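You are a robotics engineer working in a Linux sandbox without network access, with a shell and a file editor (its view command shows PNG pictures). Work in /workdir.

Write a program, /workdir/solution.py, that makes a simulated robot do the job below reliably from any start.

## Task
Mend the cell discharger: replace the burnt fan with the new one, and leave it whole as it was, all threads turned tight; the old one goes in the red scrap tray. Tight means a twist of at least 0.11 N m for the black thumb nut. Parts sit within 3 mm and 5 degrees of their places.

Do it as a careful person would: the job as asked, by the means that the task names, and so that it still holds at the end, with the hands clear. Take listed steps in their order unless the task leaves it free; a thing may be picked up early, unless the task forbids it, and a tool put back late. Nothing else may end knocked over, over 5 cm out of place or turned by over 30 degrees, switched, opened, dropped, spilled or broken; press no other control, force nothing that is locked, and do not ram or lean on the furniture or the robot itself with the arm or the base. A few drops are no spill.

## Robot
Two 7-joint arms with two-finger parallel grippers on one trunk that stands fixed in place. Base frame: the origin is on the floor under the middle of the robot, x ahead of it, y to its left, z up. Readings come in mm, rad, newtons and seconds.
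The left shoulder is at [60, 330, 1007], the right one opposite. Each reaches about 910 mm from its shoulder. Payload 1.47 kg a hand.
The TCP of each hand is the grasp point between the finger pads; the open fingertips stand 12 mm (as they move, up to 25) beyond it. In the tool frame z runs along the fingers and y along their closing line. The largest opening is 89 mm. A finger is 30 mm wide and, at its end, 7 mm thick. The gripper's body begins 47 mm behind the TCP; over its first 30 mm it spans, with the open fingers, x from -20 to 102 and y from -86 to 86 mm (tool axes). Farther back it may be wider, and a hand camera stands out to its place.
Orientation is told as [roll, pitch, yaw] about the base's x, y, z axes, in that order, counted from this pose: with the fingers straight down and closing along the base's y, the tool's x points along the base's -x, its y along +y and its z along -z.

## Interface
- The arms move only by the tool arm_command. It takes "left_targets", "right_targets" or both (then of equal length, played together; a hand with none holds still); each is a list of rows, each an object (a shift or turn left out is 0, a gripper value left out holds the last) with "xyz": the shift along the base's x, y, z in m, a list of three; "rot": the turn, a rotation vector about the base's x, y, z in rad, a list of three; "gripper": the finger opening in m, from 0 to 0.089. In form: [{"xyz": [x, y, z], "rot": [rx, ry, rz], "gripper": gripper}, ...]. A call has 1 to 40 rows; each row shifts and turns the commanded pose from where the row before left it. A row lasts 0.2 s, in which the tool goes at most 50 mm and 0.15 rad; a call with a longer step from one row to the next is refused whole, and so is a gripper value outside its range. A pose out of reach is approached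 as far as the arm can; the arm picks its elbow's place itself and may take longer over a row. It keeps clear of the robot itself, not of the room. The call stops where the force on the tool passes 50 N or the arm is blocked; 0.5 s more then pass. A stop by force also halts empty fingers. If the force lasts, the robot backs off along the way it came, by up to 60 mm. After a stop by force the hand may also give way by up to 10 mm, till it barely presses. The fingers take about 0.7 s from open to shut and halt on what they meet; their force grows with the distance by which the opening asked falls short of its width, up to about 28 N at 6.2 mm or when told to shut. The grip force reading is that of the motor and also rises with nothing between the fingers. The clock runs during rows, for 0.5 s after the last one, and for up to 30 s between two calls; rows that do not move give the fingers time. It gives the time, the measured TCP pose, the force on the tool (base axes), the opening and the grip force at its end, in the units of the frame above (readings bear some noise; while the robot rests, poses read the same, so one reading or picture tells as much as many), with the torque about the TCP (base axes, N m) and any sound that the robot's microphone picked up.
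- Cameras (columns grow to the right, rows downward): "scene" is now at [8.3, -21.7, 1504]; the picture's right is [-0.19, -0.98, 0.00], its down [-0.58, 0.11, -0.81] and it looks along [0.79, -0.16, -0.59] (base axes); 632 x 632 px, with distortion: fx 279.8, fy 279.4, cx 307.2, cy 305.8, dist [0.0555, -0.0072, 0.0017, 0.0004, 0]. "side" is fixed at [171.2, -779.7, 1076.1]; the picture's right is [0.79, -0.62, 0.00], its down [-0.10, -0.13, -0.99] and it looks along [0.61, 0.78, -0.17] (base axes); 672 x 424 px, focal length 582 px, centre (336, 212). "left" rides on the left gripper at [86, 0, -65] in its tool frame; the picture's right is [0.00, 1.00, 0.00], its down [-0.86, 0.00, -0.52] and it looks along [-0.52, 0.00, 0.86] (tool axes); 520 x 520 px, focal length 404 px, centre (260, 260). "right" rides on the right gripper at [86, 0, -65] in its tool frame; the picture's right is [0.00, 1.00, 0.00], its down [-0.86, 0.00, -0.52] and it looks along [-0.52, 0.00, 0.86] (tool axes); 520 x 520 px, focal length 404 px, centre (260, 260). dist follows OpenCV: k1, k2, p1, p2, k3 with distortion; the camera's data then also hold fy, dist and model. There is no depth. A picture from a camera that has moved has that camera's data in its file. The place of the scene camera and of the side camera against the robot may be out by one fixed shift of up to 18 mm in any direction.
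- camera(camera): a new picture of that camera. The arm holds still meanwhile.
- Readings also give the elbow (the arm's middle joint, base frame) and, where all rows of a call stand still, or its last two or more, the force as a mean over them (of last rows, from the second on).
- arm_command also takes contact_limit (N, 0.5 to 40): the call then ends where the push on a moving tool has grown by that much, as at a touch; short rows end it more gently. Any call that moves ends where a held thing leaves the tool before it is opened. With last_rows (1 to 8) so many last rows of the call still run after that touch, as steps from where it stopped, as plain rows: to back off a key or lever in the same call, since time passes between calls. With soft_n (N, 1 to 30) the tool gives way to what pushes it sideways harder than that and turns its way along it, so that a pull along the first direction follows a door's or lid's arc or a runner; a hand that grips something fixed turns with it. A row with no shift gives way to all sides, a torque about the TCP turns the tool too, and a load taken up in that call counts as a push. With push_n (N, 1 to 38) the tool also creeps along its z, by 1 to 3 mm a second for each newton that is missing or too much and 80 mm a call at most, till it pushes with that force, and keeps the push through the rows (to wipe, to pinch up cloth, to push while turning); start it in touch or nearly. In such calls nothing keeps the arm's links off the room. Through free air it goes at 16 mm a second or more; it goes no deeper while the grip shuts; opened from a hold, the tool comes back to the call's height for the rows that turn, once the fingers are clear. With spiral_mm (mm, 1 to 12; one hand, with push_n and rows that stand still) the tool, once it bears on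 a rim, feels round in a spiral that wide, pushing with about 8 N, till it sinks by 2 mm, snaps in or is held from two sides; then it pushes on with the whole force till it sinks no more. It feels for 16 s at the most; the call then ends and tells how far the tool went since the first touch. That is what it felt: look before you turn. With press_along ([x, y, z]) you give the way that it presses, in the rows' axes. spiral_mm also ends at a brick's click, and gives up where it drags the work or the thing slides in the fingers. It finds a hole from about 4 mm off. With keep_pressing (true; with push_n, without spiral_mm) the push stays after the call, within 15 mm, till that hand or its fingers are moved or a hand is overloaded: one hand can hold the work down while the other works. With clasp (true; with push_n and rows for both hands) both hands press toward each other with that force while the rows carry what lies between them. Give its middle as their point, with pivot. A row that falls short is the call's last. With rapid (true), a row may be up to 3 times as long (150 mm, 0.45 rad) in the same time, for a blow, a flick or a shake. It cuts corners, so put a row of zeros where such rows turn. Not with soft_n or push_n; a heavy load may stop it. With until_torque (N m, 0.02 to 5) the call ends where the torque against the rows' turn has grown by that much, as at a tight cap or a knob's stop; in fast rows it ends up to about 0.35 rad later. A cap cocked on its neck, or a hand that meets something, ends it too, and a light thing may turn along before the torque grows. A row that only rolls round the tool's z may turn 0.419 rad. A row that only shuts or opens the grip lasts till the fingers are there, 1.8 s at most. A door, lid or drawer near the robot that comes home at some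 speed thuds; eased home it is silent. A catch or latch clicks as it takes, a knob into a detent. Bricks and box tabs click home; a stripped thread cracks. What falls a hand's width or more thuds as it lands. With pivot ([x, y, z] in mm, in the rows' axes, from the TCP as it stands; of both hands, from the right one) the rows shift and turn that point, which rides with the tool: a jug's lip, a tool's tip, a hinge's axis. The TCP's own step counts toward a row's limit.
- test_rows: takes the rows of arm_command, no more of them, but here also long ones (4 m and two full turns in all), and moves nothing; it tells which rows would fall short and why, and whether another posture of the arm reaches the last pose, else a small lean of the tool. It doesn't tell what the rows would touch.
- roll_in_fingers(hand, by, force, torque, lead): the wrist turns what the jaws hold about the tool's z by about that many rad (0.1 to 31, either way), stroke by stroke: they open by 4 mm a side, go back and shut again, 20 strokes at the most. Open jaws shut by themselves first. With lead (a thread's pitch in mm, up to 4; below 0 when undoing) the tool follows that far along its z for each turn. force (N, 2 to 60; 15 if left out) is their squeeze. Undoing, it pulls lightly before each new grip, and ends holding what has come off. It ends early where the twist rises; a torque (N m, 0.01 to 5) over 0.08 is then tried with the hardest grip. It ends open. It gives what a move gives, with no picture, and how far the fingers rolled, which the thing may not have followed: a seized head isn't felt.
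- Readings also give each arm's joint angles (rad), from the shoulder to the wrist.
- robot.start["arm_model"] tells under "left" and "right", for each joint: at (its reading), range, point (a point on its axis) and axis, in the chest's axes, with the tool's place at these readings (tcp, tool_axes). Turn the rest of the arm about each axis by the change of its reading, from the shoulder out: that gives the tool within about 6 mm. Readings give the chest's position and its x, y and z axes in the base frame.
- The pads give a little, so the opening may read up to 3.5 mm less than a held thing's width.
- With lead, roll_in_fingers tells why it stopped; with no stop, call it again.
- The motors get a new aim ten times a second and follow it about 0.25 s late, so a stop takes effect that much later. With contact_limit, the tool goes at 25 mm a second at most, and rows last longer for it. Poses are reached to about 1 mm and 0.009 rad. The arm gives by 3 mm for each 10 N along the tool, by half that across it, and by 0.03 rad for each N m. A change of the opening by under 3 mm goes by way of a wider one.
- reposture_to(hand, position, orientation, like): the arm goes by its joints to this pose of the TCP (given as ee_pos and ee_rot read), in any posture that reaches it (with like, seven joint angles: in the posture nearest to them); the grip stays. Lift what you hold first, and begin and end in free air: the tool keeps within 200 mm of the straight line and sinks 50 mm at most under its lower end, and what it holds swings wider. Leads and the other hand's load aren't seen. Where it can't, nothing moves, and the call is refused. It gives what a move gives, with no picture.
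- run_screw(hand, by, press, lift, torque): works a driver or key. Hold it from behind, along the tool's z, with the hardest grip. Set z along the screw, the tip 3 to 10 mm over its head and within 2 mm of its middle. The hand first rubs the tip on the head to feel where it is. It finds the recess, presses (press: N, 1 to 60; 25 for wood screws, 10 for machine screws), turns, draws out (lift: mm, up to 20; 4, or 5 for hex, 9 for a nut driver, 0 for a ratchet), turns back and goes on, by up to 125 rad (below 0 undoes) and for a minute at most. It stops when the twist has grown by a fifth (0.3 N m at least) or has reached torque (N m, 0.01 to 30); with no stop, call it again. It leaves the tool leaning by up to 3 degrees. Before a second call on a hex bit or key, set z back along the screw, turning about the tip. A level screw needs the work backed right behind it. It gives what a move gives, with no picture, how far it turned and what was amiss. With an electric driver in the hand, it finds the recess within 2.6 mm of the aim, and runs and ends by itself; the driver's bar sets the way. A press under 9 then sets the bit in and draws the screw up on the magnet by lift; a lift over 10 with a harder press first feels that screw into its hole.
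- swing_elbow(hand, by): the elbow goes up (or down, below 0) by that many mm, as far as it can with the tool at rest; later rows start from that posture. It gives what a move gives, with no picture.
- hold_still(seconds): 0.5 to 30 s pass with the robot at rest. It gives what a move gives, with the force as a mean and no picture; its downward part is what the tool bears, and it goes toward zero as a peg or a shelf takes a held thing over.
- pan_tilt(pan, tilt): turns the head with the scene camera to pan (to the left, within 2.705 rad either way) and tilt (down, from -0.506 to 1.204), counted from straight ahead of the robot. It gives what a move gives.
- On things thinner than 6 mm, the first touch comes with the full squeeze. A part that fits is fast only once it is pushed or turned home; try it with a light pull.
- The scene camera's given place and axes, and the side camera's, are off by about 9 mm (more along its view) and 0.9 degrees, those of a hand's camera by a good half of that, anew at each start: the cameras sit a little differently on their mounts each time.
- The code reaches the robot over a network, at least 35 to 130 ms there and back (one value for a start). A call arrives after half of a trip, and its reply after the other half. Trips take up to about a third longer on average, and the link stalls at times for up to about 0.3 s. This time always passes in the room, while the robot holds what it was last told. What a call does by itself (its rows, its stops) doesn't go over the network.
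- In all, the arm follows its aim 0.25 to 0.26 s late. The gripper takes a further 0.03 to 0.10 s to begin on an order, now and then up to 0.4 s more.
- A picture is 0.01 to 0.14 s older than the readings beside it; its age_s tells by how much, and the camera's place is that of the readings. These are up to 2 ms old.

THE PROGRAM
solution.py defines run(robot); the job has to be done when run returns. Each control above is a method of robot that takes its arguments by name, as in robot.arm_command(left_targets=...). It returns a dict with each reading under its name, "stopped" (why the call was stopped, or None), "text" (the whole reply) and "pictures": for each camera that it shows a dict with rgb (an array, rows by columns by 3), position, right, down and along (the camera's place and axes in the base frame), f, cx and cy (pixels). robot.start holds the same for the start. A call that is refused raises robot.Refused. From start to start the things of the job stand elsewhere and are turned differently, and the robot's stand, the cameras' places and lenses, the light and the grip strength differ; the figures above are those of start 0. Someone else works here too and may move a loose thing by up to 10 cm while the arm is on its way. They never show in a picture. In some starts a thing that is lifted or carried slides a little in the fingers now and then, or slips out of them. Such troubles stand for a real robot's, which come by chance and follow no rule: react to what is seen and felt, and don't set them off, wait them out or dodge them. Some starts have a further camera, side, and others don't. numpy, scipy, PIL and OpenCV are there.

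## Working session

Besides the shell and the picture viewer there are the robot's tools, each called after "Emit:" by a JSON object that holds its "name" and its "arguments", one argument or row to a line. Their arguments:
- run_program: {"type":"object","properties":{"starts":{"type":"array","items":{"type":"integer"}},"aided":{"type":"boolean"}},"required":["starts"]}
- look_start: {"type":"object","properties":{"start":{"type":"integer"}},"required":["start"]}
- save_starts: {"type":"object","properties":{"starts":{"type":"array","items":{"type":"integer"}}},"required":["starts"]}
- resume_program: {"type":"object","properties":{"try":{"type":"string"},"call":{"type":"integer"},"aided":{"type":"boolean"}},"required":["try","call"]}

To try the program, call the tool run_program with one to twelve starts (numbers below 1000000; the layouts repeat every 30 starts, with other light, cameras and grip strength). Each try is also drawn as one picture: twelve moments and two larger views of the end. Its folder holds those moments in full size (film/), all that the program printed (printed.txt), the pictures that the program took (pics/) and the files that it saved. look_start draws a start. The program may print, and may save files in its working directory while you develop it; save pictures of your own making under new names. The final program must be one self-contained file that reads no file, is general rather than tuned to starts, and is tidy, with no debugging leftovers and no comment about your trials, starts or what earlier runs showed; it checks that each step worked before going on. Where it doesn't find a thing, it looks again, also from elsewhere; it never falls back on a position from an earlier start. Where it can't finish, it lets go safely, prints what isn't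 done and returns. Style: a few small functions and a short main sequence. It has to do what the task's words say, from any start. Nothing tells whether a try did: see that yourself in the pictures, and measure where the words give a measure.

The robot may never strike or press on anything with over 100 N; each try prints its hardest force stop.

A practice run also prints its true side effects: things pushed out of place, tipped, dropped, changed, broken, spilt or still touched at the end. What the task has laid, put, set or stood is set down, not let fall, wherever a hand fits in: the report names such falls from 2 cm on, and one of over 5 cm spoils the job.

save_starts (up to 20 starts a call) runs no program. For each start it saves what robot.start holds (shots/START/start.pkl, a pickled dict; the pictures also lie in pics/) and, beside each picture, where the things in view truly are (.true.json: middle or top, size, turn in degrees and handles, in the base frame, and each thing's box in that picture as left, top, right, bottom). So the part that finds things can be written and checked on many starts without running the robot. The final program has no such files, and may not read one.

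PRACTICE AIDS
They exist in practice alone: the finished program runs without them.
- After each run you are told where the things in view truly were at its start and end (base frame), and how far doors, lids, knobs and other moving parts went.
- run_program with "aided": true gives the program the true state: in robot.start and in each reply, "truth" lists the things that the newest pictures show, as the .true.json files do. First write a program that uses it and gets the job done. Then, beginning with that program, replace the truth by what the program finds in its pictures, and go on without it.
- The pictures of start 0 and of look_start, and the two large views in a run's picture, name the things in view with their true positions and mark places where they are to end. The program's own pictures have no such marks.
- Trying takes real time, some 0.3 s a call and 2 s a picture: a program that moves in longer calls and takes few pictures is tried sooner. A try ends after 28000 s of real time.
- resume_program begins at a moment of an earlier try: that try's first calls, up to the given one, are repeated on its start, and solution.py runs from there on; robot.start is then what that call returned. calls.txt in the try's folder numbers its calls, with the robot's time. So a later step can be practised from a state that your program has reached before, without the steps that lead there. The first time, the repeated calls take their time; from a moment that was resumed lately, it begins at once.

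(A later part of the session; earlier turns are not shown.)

View /workdir/v/side0.png

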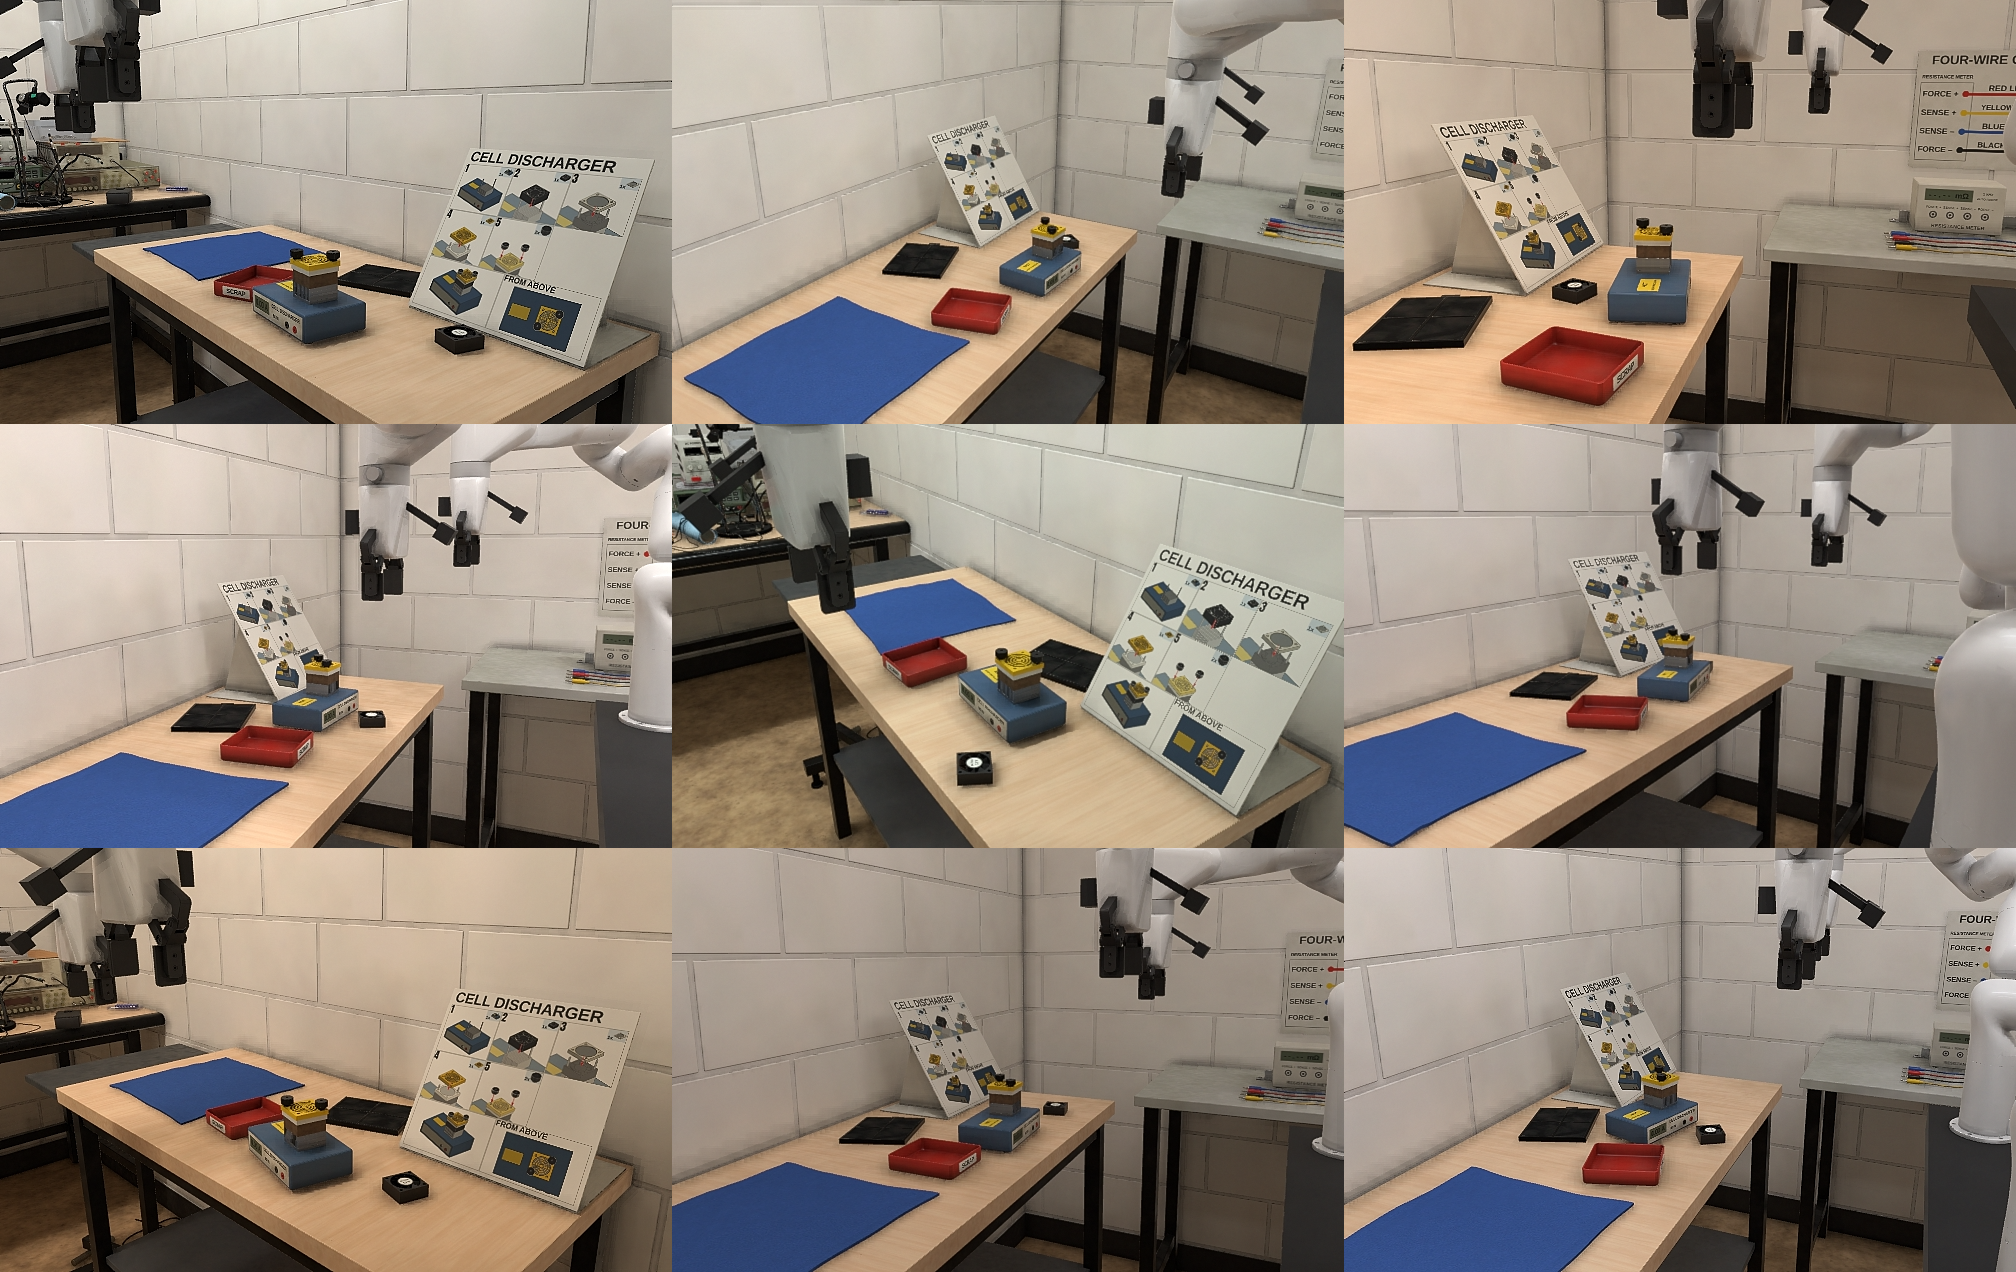

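View /workdir/v/board.png

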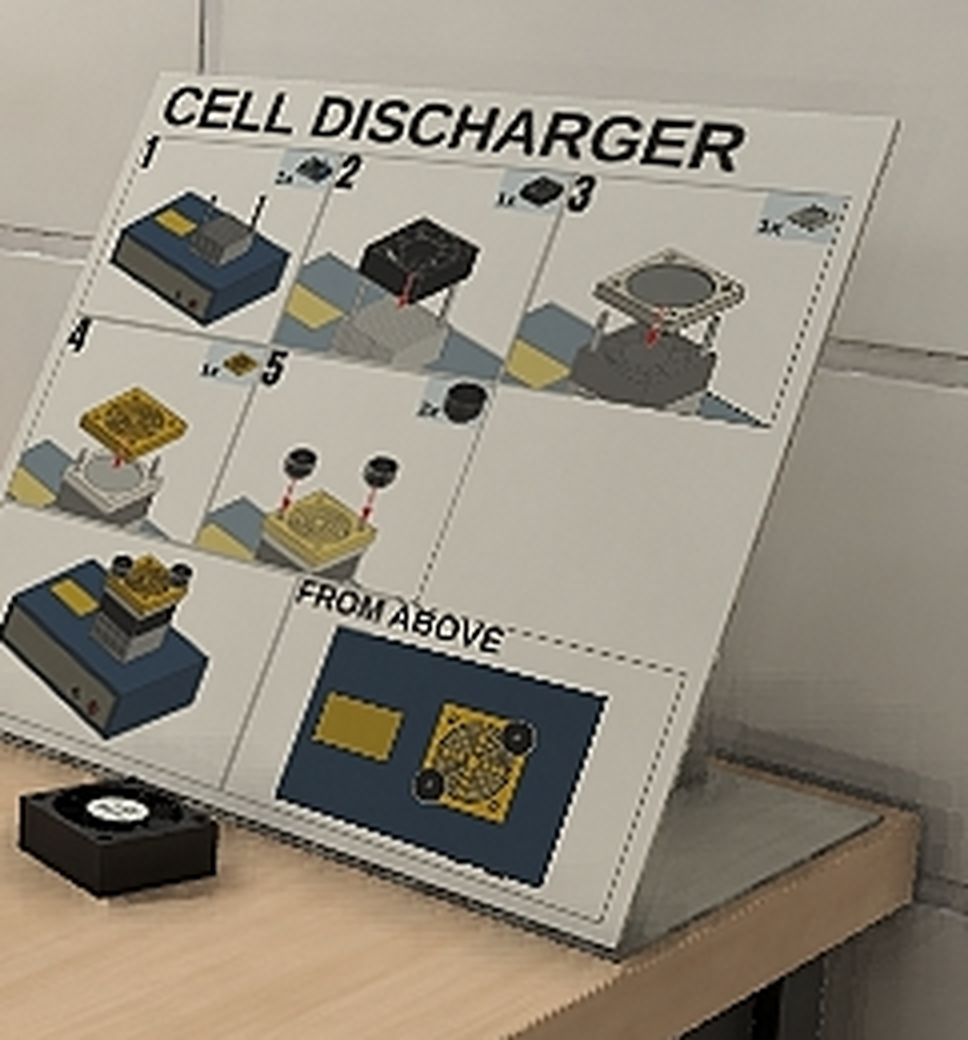

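```bash
cd /workdir; cat > tools/mont.py <<'E'
import sys
from PIL import Image,ImageDraw
out=sys.argv[1]; cols=int(sys.argv[2]); size=int(sys.argv[3]); fs=sys.argv[4:]
ims=[Image.open(f).convert('RGB') for f in fs]
h=max(int(size*i.height/i.width) for i in ims)
rows=(len(ims)+cols-1)//cols
M=Image.new('RGB',(cols*size,rows*h))
for k,(i,f) in enumerate(zip(ims,fs)):
    j=i.resize((size,int(size*i.height/i.width)),Image.LANCZOS)
    ImageDraw.Draw(j).text((3,3),f[-40:],fill=(0,255,0))
    M.paste(j,((k%cols)*size,(k//cols)*h))
M.save(out)
E
python3 tools/mont.py v/a.png 4 480 $(for s in 1 2 3 4 5 6 7 8 13 14 20 22; do echo shots/$s/pics/000_right.png; done)
python3 tools/mont.py v/b.png 3 632 $(for s in 1 2 14 18 26 29; do echo shots/$s/pics/000_scene.png; done)
```

```text
(no output)
```

View /workdir/v/a.png

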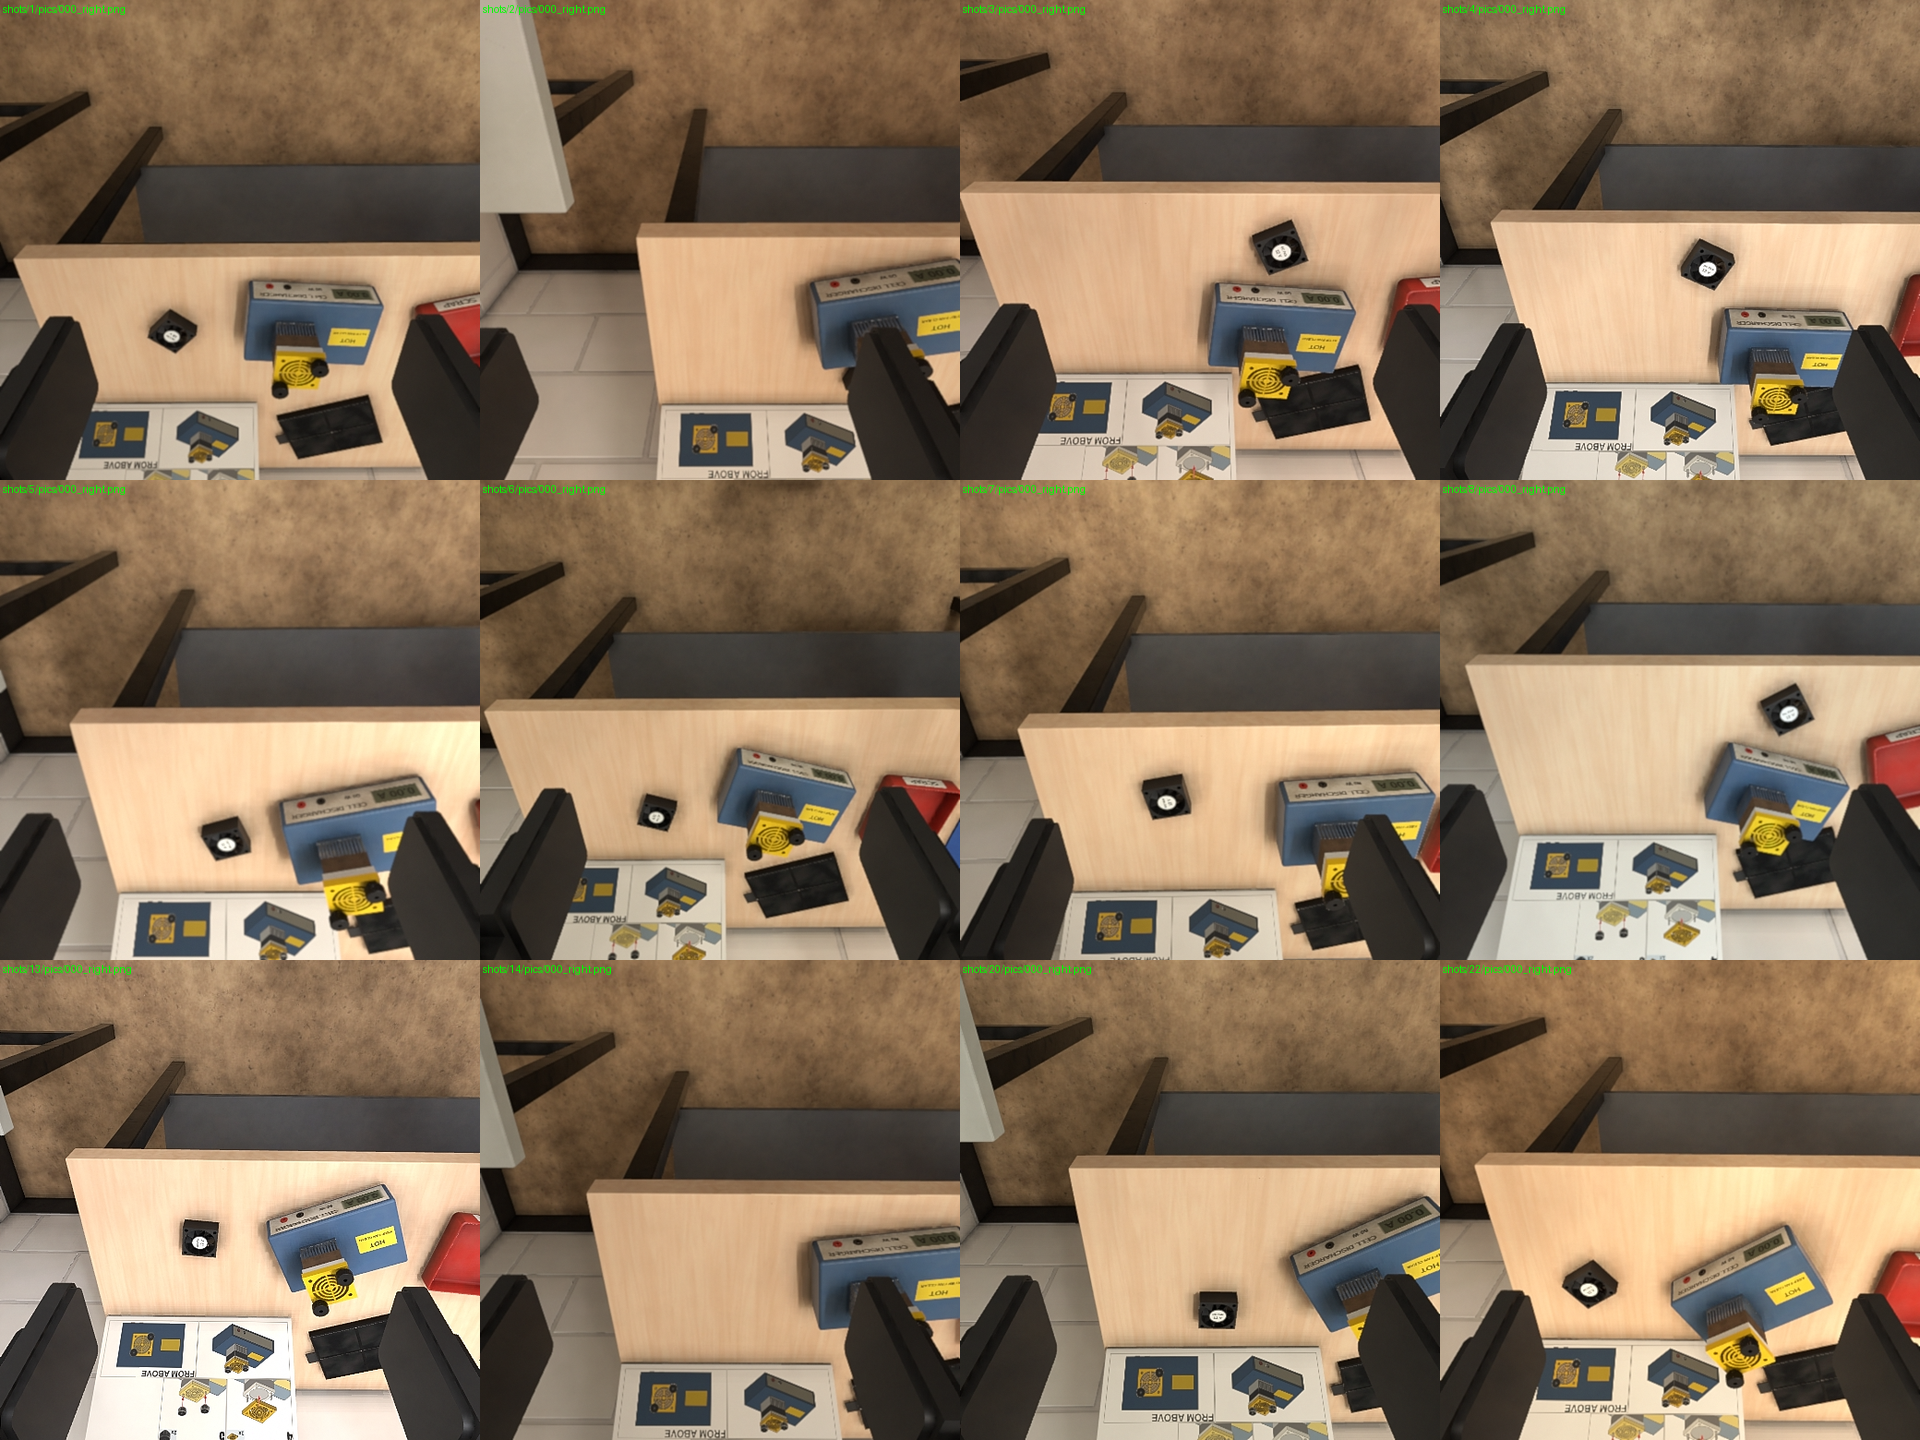

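View /workdir/v/b.png

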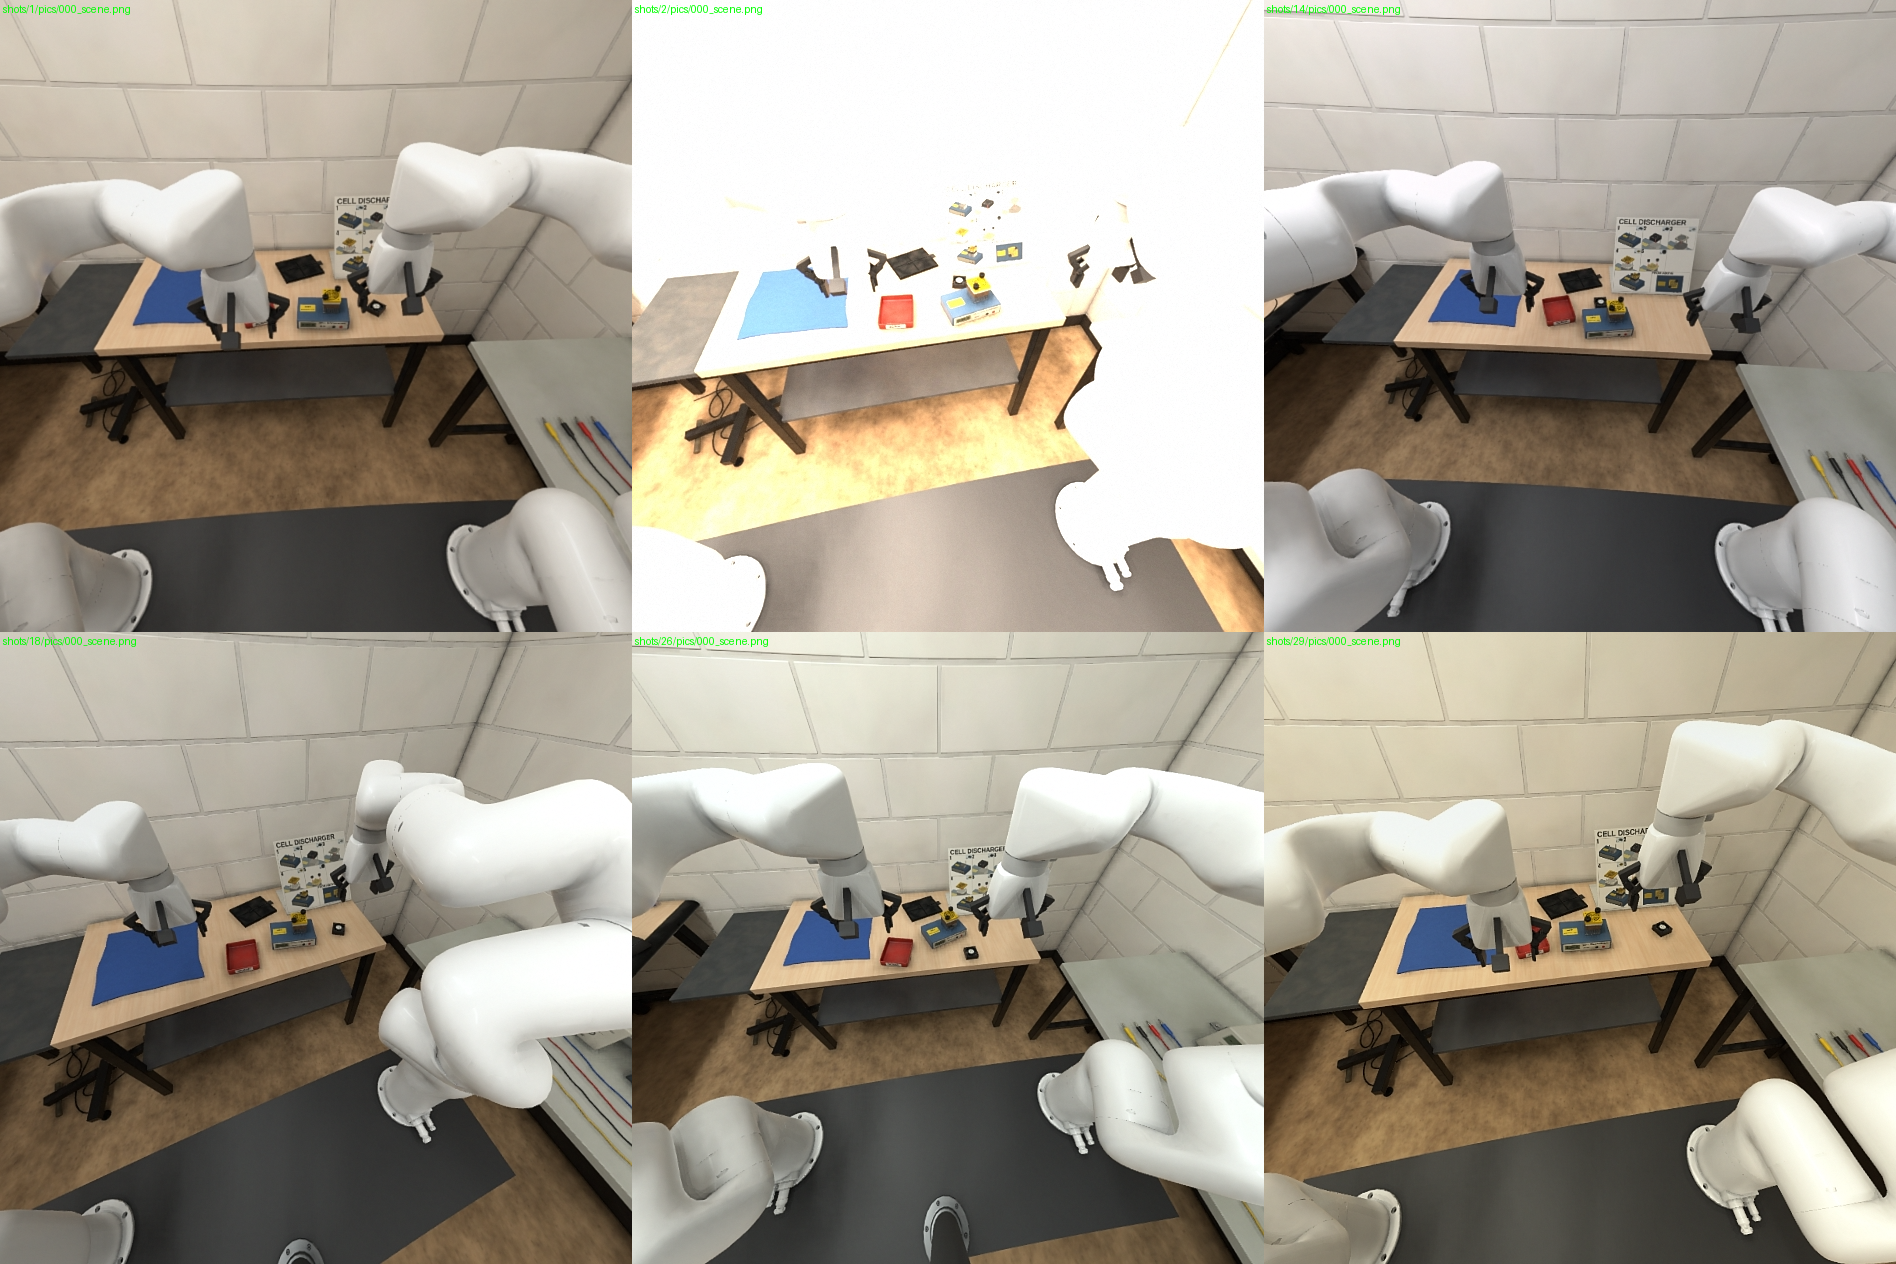

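```bash
cd /workdir; cat > tools/base.py <<'E'
import numpy as np, pickle
from scipy.spatial.transform import Rotation as Rot
R0=np.diag([-1.,1.,-1.])
def rotm(rpy): return Rot.from_euler('xyz',rpy).as_matrix()@R0
def ori(yaw,lean=0.): return Rot.from_euler('yz',[-lean,yaw]).as_matrix()@R0
class Hand:
    def __init__(s,robot,side):
        s.robot=robot; s.side=side; s.r=robot.start
    @property
    def pos(s): return np.array(s.r[s.side+'_ee_pos'],float)
    @property
    def R(s): return rotm(s.r[s.side+'_ee_rot'])
    def rows(s,rows,**kw):
        s.r=s.robot.arm_command(**{s.side+'_targets':rows},**kw); return s.r
    def go(s,p,R=None,step=40,grip=None,**kw):
        d=np.array(p,float)-s.pos
        w=Rot.from_matrix((s.R if R is None else R)@s.R.T).as_rotvec()
        n=int(max(1,np.ceil(np.linalg.norm(d)/step),np.ceil(np.linalg.norm(w)/.14)))
        n=min(n,40)
        row={'xyz':(d/n/1000).tolist(),'rot':(w/n).tolist()}
        if grip is not None: row['gripper']=grip/1000
        s.rows([row]*n,**kw)
        print('go',np.round(p,1),'->',s.pos,s.r[s.side+'_ee_rot'],'F',s.r[s.side+'_ft_force'],s.r['stopped'],'t',s.r['time_s'],list(s.r.get('pictures',{})))
        return s.r
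    def grip(s,w):
        s.rows([{'gripper':w/1000}]); print('grip',w,s.r[s.side+'_opening'],s.r[s.side+'_finger_force'],s.pos,s.r[s.side+'_ft_force'],s.r[s.side+'_ft_torque'])
    def look(s):
        s.r=s.robot.camera(camera=s.side); return s.r
def truth(r,name): return [t for t in r['truth'] if t['name']==name]
E
cat tools/base.py > solution.py; cat >> solution.py <<'E'
def run(robot):
    print(robot.start['truth'])
    L=Hand(robot,'left'); H=Hand(robot,'right')
    L.go([330,380,1080]); print(L.r['text'])
    H.r=L.r
    g=np.array(truth(robot.start,'fan guard')[0]['centre']); yaw=np.radians(truth(robot.start,'fan guard')[0]['yaw']+90)
    H.go([g[0]-30,g[1],1020],ori(0)); H.look(); print(H.r['text'])
    H.go([g[0],g[1],930],ori(yaw)); H.look()
    H.go([g[0],g[1],890],ori(yaw)); H.look()
    H.go([g[0],g[1],900],ori(yaw+.8)); H.look()
    H.go([g[0],g[1],900],ori(yaw+1.57)); H.look(); print(H.r['text'])
    H.go([g[0],g[1],900],ori(yaw)); H.look()
    H.go([g[0],g[1],900],ori(yaw-.8)); H.look()
    H.go([g[0],g[1],900],ori(yaw-1.57)); H.look(); print(H.r['text'])
    H.go([g[0],g[1],900],ori(yaw)); H.look()
    H.go([g[0]-90,g[1],860],ori(yaw,.3)); H.look()
    H.go([g[0]-90,g[1],930],ori(yaw));
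    f=np.array(truth(robot.start,'new fan')[0]['centre'])
    H.go([f[0]-30,f[1],930],ori(0,.1)); H.look()
    H.go([f[0]-10,f[1],810],ori(0,.1)); H.look()
    H.grip(0); H.look()
    H.grip(20); H.look()
    H.grip(50); H.look()
    H.grip(89); H.look()
    for y in (-3.0,-1.5,1.5,3.0):
        print(robot.test_rows(right_targets=[{'rot':[0,0,y]}])['text'])
E
```

```text
(no output)
```

Emit:
{"name": "run_program", "arguments": {
  "starts": [0],
  "aided": true
}}

```text
start 0: the program crashed; ended at 5 s after 3 calls; force stops 0; side effects: none; picture: runs/003_start0/film.png
truly, at the start (base frame, mm): cell discharger middle [678.0, -58.0, 798.0], turned -95.0 degrees; new fan middle [793.0, -269.0, 750.0], turned 75.0 degrees; dust filter middle [676.0, -83.0, 836.0], turned -95.0 degrees; fan guard middle [676.0, -83.0, 844.0], turned -95.0 degrees; black thumb nut middle [658.0, -61.0, 855.0], turned -95.0 degrees; black thumb nut middle [694.0, -104.0, 855.0], turned -95.0 degrees; burnt fan middle [676.0, -83.0, 822.0], turned -95.0 degrees; scrap top [703.0, 132.0, 744.0], turned -68.0 degrees; red scrap tray middle [703.0, 132.0, 754.0], turned -68.0 degrees
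truly, at the end (base frame, mm): cell discharger middle [678.0, -58.0, 798.0], turned -95.0 degrees; new fan middle [793.0, -269.0, 750.0], turned 75.0 degrees; dust filter middle [676.0, -83.0, 836.0], turned -95.0 degrees; fan guard middle [676.0, -83.0, 844.0], turned -95.0 degrees; black thumb nut middle [658.0, -61.0, 855.0], turned -95.0 degrees; black thumb nut middle [694.0, -104.0, 855.0], turned -95.0 degrees; burnt fan middle [676.0, -83.0, 822.0], turned -95.0 degrees; scrap top [703.0, 132.0, 744.0], turned -68.0 degrees; red scrap tray middle [703.0, 132.0, 754.0], turned -68.0 degrees; discharger leaflet middle [949.0, -267.0, 873.0], turned -90.0 degrees; new carbon filter middle [931.0, 14.0, 745.0], turned 20.0 degrees
aw': -95.0, 'tilt': 0, 'foot_top_z': [832.0, 840.0]}, {'name': 'fan guard', 'centre': [676.0, -83.0, 844.0], 'size': [56.0, 56.0, 8.0], 'yaw': -95.0, 'tilt': 0, 'foot_top_z': [840.0, 848.0]}, {'name': 'black thumb nut', 'centre': [658.0, -61.0, 855.0], 'size': [20.0, 20.0, 14.0], 'yaw': -95.0, 'tilt': 0, 'foot_top_z': [848.0, 862.0]}, {'name': 'black thumb nut', 'centre': [694.0, -104.0, 855.0], 'size': [20.0, 20.0, 14.0], 'yaw': -95.0, 'tilt': 0, 'foot_top_z': [848.0, 862.0]}, {'name': 'burnt fan', 'centre': [676.0, -83.0, 822.0], 'size': [50.0, 50.0, 20.0], 'yaw': -95.0, 'tilt': 0, 'foot_top_z': [812.0, 832.0]}, {'name': 'scrap', 'top': [703.0, 132.0, 744.0], 'size': [104.0, 124.0], 'yaw': -68.0}, {'name': 'red scrap tray', 'centre': [703.0, 132.0, 754.0], 'size': [110.0, 130.0, 28.0], 'yaw': -68.0, 'tilt': 0, 'foot_top_z': [740.0, 768.0]}]
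go [ 330  380 1080] -> [ 331.7  378.  1079.7] [-0.002, -0.002, 0.0] F [0.5, 0.3, 0.1] None t 1.8 []
time_s: 1.8
left_ee_pos: [331.7, 378.0, 1079.7]
left_ee_rot: [-0.002, -0.002, 0.0]
left_ft_force: [0.5, 0.3, 0.1]
left_ft_torque: [0.0, -0.01, -0.05]
left_opening: 88.9
left_finger_force: 0.0
left_joint angles: [0.595, -0.824, -0.478, 2.293, -0.344, 1.607, -2.901]
left_elbow: [-78.0, 457.9, 1239.7]
right_ee_pos: [365.3, -141.5, 1092.6]
right_ee_rot: [0.0, 0.0, 0.0]
right_ft_force: [-0.8, -0.4, 0.4]
right_ft_torque: [0.03, -0.01, 0.0]
right_opening: 88.7
right_finger_force: 0.0
right_joint angles: [1.026, -0.436, -0.365, 2.07, -0.152, 1.482, -2.436]
right_elbow: [36.1, -407.2, 1292.2]
left joints allow a turn about the tool's z of: [1.396, -6.283]
chest position: [-0.0, -0.1, 1006.9]
chest axes: [[1.0, 0.0, 0.0], [0.0, 1.0, 0.0001], [0.0, -0.0001, 1.0]]
head pan, tilt: [-0.194, 0.63]
go [ 646.  -83. 1020.] -> [ 645.3  -81.9 1021.1] [0.0, 0.0, 0.0] F [-0.2, -0.1, -0.9] None t 4.8 []
taken
Traceback (most recent call last):
  File "solution.py", line 37, in run
    H.go([g[0],g[1],930],ori(yaw)); H.look()
    ~~~~^^^^^^^^^^^^^^^^^^^^^^^^^^
  File "solution.py", line 16, in go
    d=np.array(p,float)-s.pos
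                        ^^^^^
  File "solution.py", line 10, in pos
    def pos(s): return np.array(s.r[s.side+'_ee_pos'],float)
                                ~~~^^^^^^^^^^^^^^^^^^
KeyError: 'right_ee_pos'
```

```bash
cd /workdir; sed -i 's/s.r=s.robot.camera(camera=s.side); return s.r/s.c=s.robot.camera(camera=s.side); return s.c/' tools/base.py solution.py; sed -i 's/H.go(\[g\[0\]-30,g\[1\],1020\],ori(0)); H.look(); print(H.r\[.text.\])/H.go([g[0]-30,g[1],1020],ori(0)); H.look(); print(H.c.keys(),H.r.keys(),{k:v for k,v in H.c["pictures"]["right"].items() if k!="rgb"})/' solution.py; ls runs/003_start0 runs/003_start0/*/; cat runs/003_start0/calls.txt
```

```text
runs/003_start0:
calls.txt
film
film.png
pics
printed.txt
solution.py

runs/003_start0/film/:
00_0s.png
01_0s.png
02_0s.png
03_0s.png
04_0s.png
05_0s.png
06_5s.png
07_5s.png
08_5s.png
09_5s.png
10_5s.png
11_5s.png

runs/003_start0/pics/:
000_left.json
000_left.png
000_right.json
000_right.png
000_scene.json
000_scene.png
000_side.json
000_side.png
003_right.json
003_right.png
1 1.8 s arm_command
2 4.8 s arm_command
3 4.9 s camera
```

Emit:
{"name": "run_program", "arguments": {
  "starts": [0],
  "aided": true
}}

```text
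start 0: the program ran to its end; ended at 36 s after 38 calls; force stops 0; side effects: none; picture: runs/004_start0/film.png
truly, at the start (base frame, mm): cell discharger middle [678.0, -58.0, 798.0], turned -95.0 degrees; new fan middle [793.0, -269.0, 750.0], turned 75.0 degrees; dust filter middle [676.0, -83.0, 836.0], turned -95.0 degrees; fan guard middle [676.0, -83.0, 844.0], turned -95.0 degrees; black thumb nut middle [658.0, -61.0, 855.0], turned -95.0 degrees; black thumb nut middle [694.0, -104.0, 855.0], turned -95.0 degrees; burnt fan middle [676.0, -83.0, 822.0], turned -95.0 degrees; scrap top [703.0, 132.0, 744.0], turned -68.0 degrees; red scrap tray middle [703.0, 132.0, 754.0], turned -68.0 degrees
truly, at the end (base frame, mm): cell discharger middle [678.0, -58.0, 798.0], turned -95.0 degrees; new fan middle [793.0, -269.0, 750.0], turned 75.0 degrees; dust filter middle [676.0, -83.0, 836.0], turned -95.0 degrees; fan guard middle [676.0, -83.0, 844.0], turned -95.0 degrees; black thumb nut middle [658.0, -61.0, 855.0], turned -95.0 degrees; black thumb nut middle [694.0, -104.0, 855.0], turned -95.0 degrees; burnt fan middle [676.0, -83.0, 822.0], turned -95.0 degrees; scrap top [703.0, 132.0, 744.0], turned -68.0 degrees; discharger leaflet middle [949.0, -267.0, 873.0], turned -90.0 degrees; new carbon filter middle [931.0, 14.0, 745.0], turned 20.0 degrees; red scrap tray middle [703.0, 132.0, 754.0], turned -68.0 degrees
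 [0.2, 0.1, 0.8] None t 16.1 []
go [676. -83. 900.] -> [676.4 -82.6 900.7] [0.0, 0.0, -0.89] F [0.2, -0.9, 0.3] None t 18.0 []
go [676. -83. 900.] -> [675.7 -84.  900.2] [-0.002, -0.002, -1.663] F [-0.5, 0.1, -0.4] None t 20.1 []
time_s: 20.1
left_ee_pos: [331.9, 378.0, 1079.8]
left_ee_rot: [0.0, 0.0, 0.0]
left_ft_force: [-0.7, 0.3, -0.6]
left_ft_torque: [-0.02, 0.02, 0.01]
left_opening: 88.9
left_finger_force: 0.0
left_joint angles: [0.595, -0.82, -0.478, 2.292, -0.344, 1.609, -2.899]
left_elbow: [-78.7, 451.9, 1241.6]
right_ee_pos: [675.7, -84.0, 900.2]
right_ee_rot: [-0.002, -0.002, -1.663]
right_ft_force: [-0.5, 0.1, -0.4]
right_ft_torque: [-0.02, -0.03, 0.03]
right_opening: 88.7
right_finger_force: 0.2
right_joint angles: [-0.23, 1.365, 1.676, 1.068, -1.438, 1.763, -0.618]
right_elbow: [346.8, -342.3, 1073.3]
right joints allow a turn about the tool's z of: [3.665, -2.443]
chest position: [-0.0, 0.0, 1006.9]
chest axes: [[1.0, 0.0, 0.0], [0.0, 1.0, 0.0], [0.0, 0.0, 1.0]]
head pan, tilt: [-0.194, 0.63]
go [676. -83. 900.] -> [675.9 -80.8 900.2] [0.002, 0.0, -0.08] F [-0.1, 0.7, 0.5] None t 23.2 []
go [586. -83. 860.] -> [584.2 -84.6 860.7] [-0.002, -0.3, -0.091] F [0.5, -0.4, -0.1] None t 24.7 []
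go [586. -83. 930.] -> [586.4 -81.2 929.9] [0.0, 0.003, -0.08] F [0.0, 0.1, -0.6] None t 26.1 []
go [ 763. -269.  930.] -> [ 765.5 -270.   930.2] [0.004, -0.101, -0.005] F [-1.2, 0.5, 0.4] None t 28.1 []
go [ 783. -269.  810.] -> [ 780.4 -271.7  810. ] [0.0, -0.101, 0.002] F [0.4, -0.2, 1.4] None t 29.6 []
grip 0 0.1 21.9 [ 780.2 -271.3  809.5] [-0.1, -0.1, 0.4] [-0.02, 0.04, 0.02]
grip 20 20.3 0.0 [ 780.2 -271.3  809.6] [0.0, 0.3, -0.8] [0.02, 0.0, -0.01]
grip 50 50.4 0.1 [ 780.2 -271.3  809.5] [-0.7, -0.7, 0.4] [-0.02, 0.03, 0.06]
grip 89 88.8 0.1 [ 780.2 -271.3  809.5] [0.8, -0.4, -0.8] [-0.03, 0.01, 0.0]
right hand would fall short: row 1 (row 1: the arm is stretched; short by 2.0 mm and 1.449 rad; no clear posture reaches the last pose from here; it does with the tool turned by [0.419, -0.314, -0.035] rad about the base axes)
every row is in reach
right hand would fall short: row 1 (row 1: joint 7 at its end (1 is at the shoulder); short by 1.0 mm and 1.117 rad; another posture of the arm reaches the last pose)
right hand would fall short: row 1 (row 1: joint 7 at its end (1 is at the shoulder); short by 1.0 mm and 2.618 rad; no clear posture reaches the last pose from here; it does with the tool turned by [0.314, -0.419, -0.035] rad about the base axes)
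```

```bash
cd /workdir; grep -v '^left\|^chest\|^head' runs/004_start0/printed.txt | cut -c1-400 | tail -n +2 | head -60; ls runs/004_start0/pics; python3 tools/mont.py v/a.png 4 500 $(ls runs/004_start0/pics/*_right.png | tail -n +2)
```

```text
go [ 330  380 1080] -> [ 331.7  378.  1079.7] [-0.002, -0.002, 0.0] F [0.5, 0.3, 0.1] None t 1.8 []
time_s: 1.8
right_ee_pos: [365.3, -141.5, 1092.6]
right_ee_rot: [0.0, 0.0, 0.0]
right_ft_force: [-0.8, -0.4, 0.4]
right_ft_torque: [0.03, -0.01, 0.0]
right_opening: 88.7
right_finger_force: 0.0
right_joint angles: [1.026, -0.436, -0.365, 2.07, -0.152, 1.482, -2.436]
right_elbow: [36.1, -407.2, 1292.2]
go [ 646.  -83. 1020.] -> [ 645.3  -81.9 1021.1] [0.0, 0.0, 0.0] F [-0.2, -0.1, -0.9] None t 4.8 []
dict_keys(['stopped', 'text', 'taken', 'truth', 'pictures']) dict_keys(['stopped', 'text', 'time_s', 'left_ee_pos', 'left_ee_rot', 'left_ft_force', 'left_ft_torque', 'left_opening', 'left_finger_force', 'left_joint angles', 'left_elbow', 'right_ee_pos', 'right_ee_rot', 'right_ft_force', 'right_ft_torque', 'right_opening', 'right_finger_force', 'right_joint angles', 'right_elbow', "right joints all
go [676. -83. 930.] -> [673.4 -84.2 925.8] [0.002, 0.002, -0.091] F [-0.3, -0.2, -0.7] None t 6.9 []
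go [676. -83. 890.] -> [678.1 -81.2 891.9] [-0.002, -0.002, -0.086] F [0.0, 1.2, -0.7] None t 8.6 []
go [676. -83. 900.] -> [676.8 -83.3 901.6] [0.0, 0.003, 0.71] F [-0.4, 0.6, 0.3] None t 11.3 []
go [676. -83. 900.] -> [676.7 -84.7 902. ] [0.002, 0.001, 0.779] F [-0.5, 0.8, 0.1] None t 13.2 []
time_s: 13.2
right_ee_pos: [676.7, -84.7, 902.0]
right_ee_rot: [0.002, 0.001, 0.779]
right_ft_force: [-0.5, 0.8, 0.1]
right_ft_torque: [-0.02, 0.03, -0.04]
right_opening: 88.7
right_finger_force: 0.1
right_joint angles: [-0.225, 1.379, 1.705, 1.058, -1.466, 1.782, -3.065]
right_elbow: [355.9, -343.4, 1069.9]
right hand out of reach, approached as far as the arm can: row 1 (row 1: joint 7 at its end (1 is at the shoulder); short by 0.0 mm and 0.07 rad)
right joints allow a turn about the tool's z of: [6.109, 0.0]
go [676. -83. 900.] -> [675.7 -84.4 898.3] [0.0, 0.0, -0.085] F [0.2, 0.1, 0.8] None t 16.1 []
go [676. -83. 900.] -> [676.4 -82.6 900.7] [0.0, 0.0, -0.89] F [0.2, -0.9, 0.3] None t 18.0 []
go [676. -83. 900.] -> [675.7 -84.  900.2] [-0.002, -0.002, -1.663] F [-0.5, 0.1, -0.4] None t 20.1 []
time_s: 20.1
right_ee_pos: [675.7, -84.0, 900.2]
right_ee_rot: [-0.002, -0.002, -1.663]
right_ft_force: [-0.5, 0.1, -0.4]
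right_ft_torque: [-0.02, -0.03, 0.03]
right_opening: 88.7
right_finger_force: 0.2
right_joint angles: [-0.23, 1.365, 1.676, 1.068, -1.438, 1.763, -0.618]
right_elbow: [346.8, -342.3, 1073.3]
right joints allow a turn about the tool's z of: [3.665, -2.443]
go [676. -83. 900.] -> [675.9 -80.8 900.2] [0.002, 0.0, -0.08] F [-0.1, 0.7, 0.5] None t 23.2 []
go [586. -83. 860.] -> [584.2 -84.6 860.7] [-0.002, -0.3, -0.091] F [0.5, -0.4, -0.1] None t 24.7 []
go [586. -83. 930.] -> [586.4 -81.2 929.9] [0.0, 0.003, -0.08] F [0.0, 0.1, -0.6] None t 26.1 []
go [ 763. -269.  930.] -> [ 765.5 -270.   930.2] [0.004, -0.101, -0.005] F [-1.2, 0.5, 0.4] None t 28.1 []
go [ 783. -269.  810.] -> [ 780.4 -271.7  810. ] [0.0, -0.101, 0.002] F [0.4, -0.2, 1.4] None t 29.6 []
grip 0 0.1 21.9 [ 780.2 -271.3  809.5] [-0.1, -0.1, 0.4] [-0.02, 0.04, 0.02]
grip 20 20.3 0.0 [ 780.2 -271.3  809.6] [0.0, 0.3, -0.8] [0.02, 0.0, -0.01]
grip 50 50.4 0.1 [ 780.2 -271.3  809.5] [-0.7, -0.7, 0.4] [-0.02, 0.03, 0.06]
grip 89 88.8 0.1 [ 780.2 -271.3  809.5] [0.8, -0.4, -0.8] [-0.03, 0.01, 0.0]
right hand would fall short: row 1 (row 1: the arm is stretched; short by 2.0 mm and 1.449 rad; no clear posture reaches the last pose from here; it does with the tool turned by [0.419, -0.314, -0.035] rad about the base axes)
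every row is in reach
right hand would fall short: row 1 (row 1: joint 7 at its end (1 is at the shoulder); short by 1.0 mm and 1.117 rad; another posture of the arm reaches the last pose)
right hand would fall short: row 1 (row 1: joint 7 at its end (1 is at the shoulder); short by 1.0 mm and 2.618 rad; no clear posture reaches the last pose from here; it does with the tool turned by [0.314, -0.419, -0.035] rad about the base axes)
000_left.json
000_left.png
000_right.json
000_right.png
000_scene.json
000_scene.png
000_side.json
000_side.png
003_right.json
003_right.png
006_right.json
006_right.png
008_right.json
008_right.png
010_right.json
010_right.png
013_right.json
013_right.png
015_right.json
015_right.png
017_right.json
017_right.png
020_right.json
020_right.png
022_right.json
022_right.png
024_right.json
024_right.png
028_right.json
028_right.png
030_right.json
030_right.png
033_right.json
033_right.png
035_right.json
035_right.png
037_right.json
037_right.png
039_right.json
039_right.png
```

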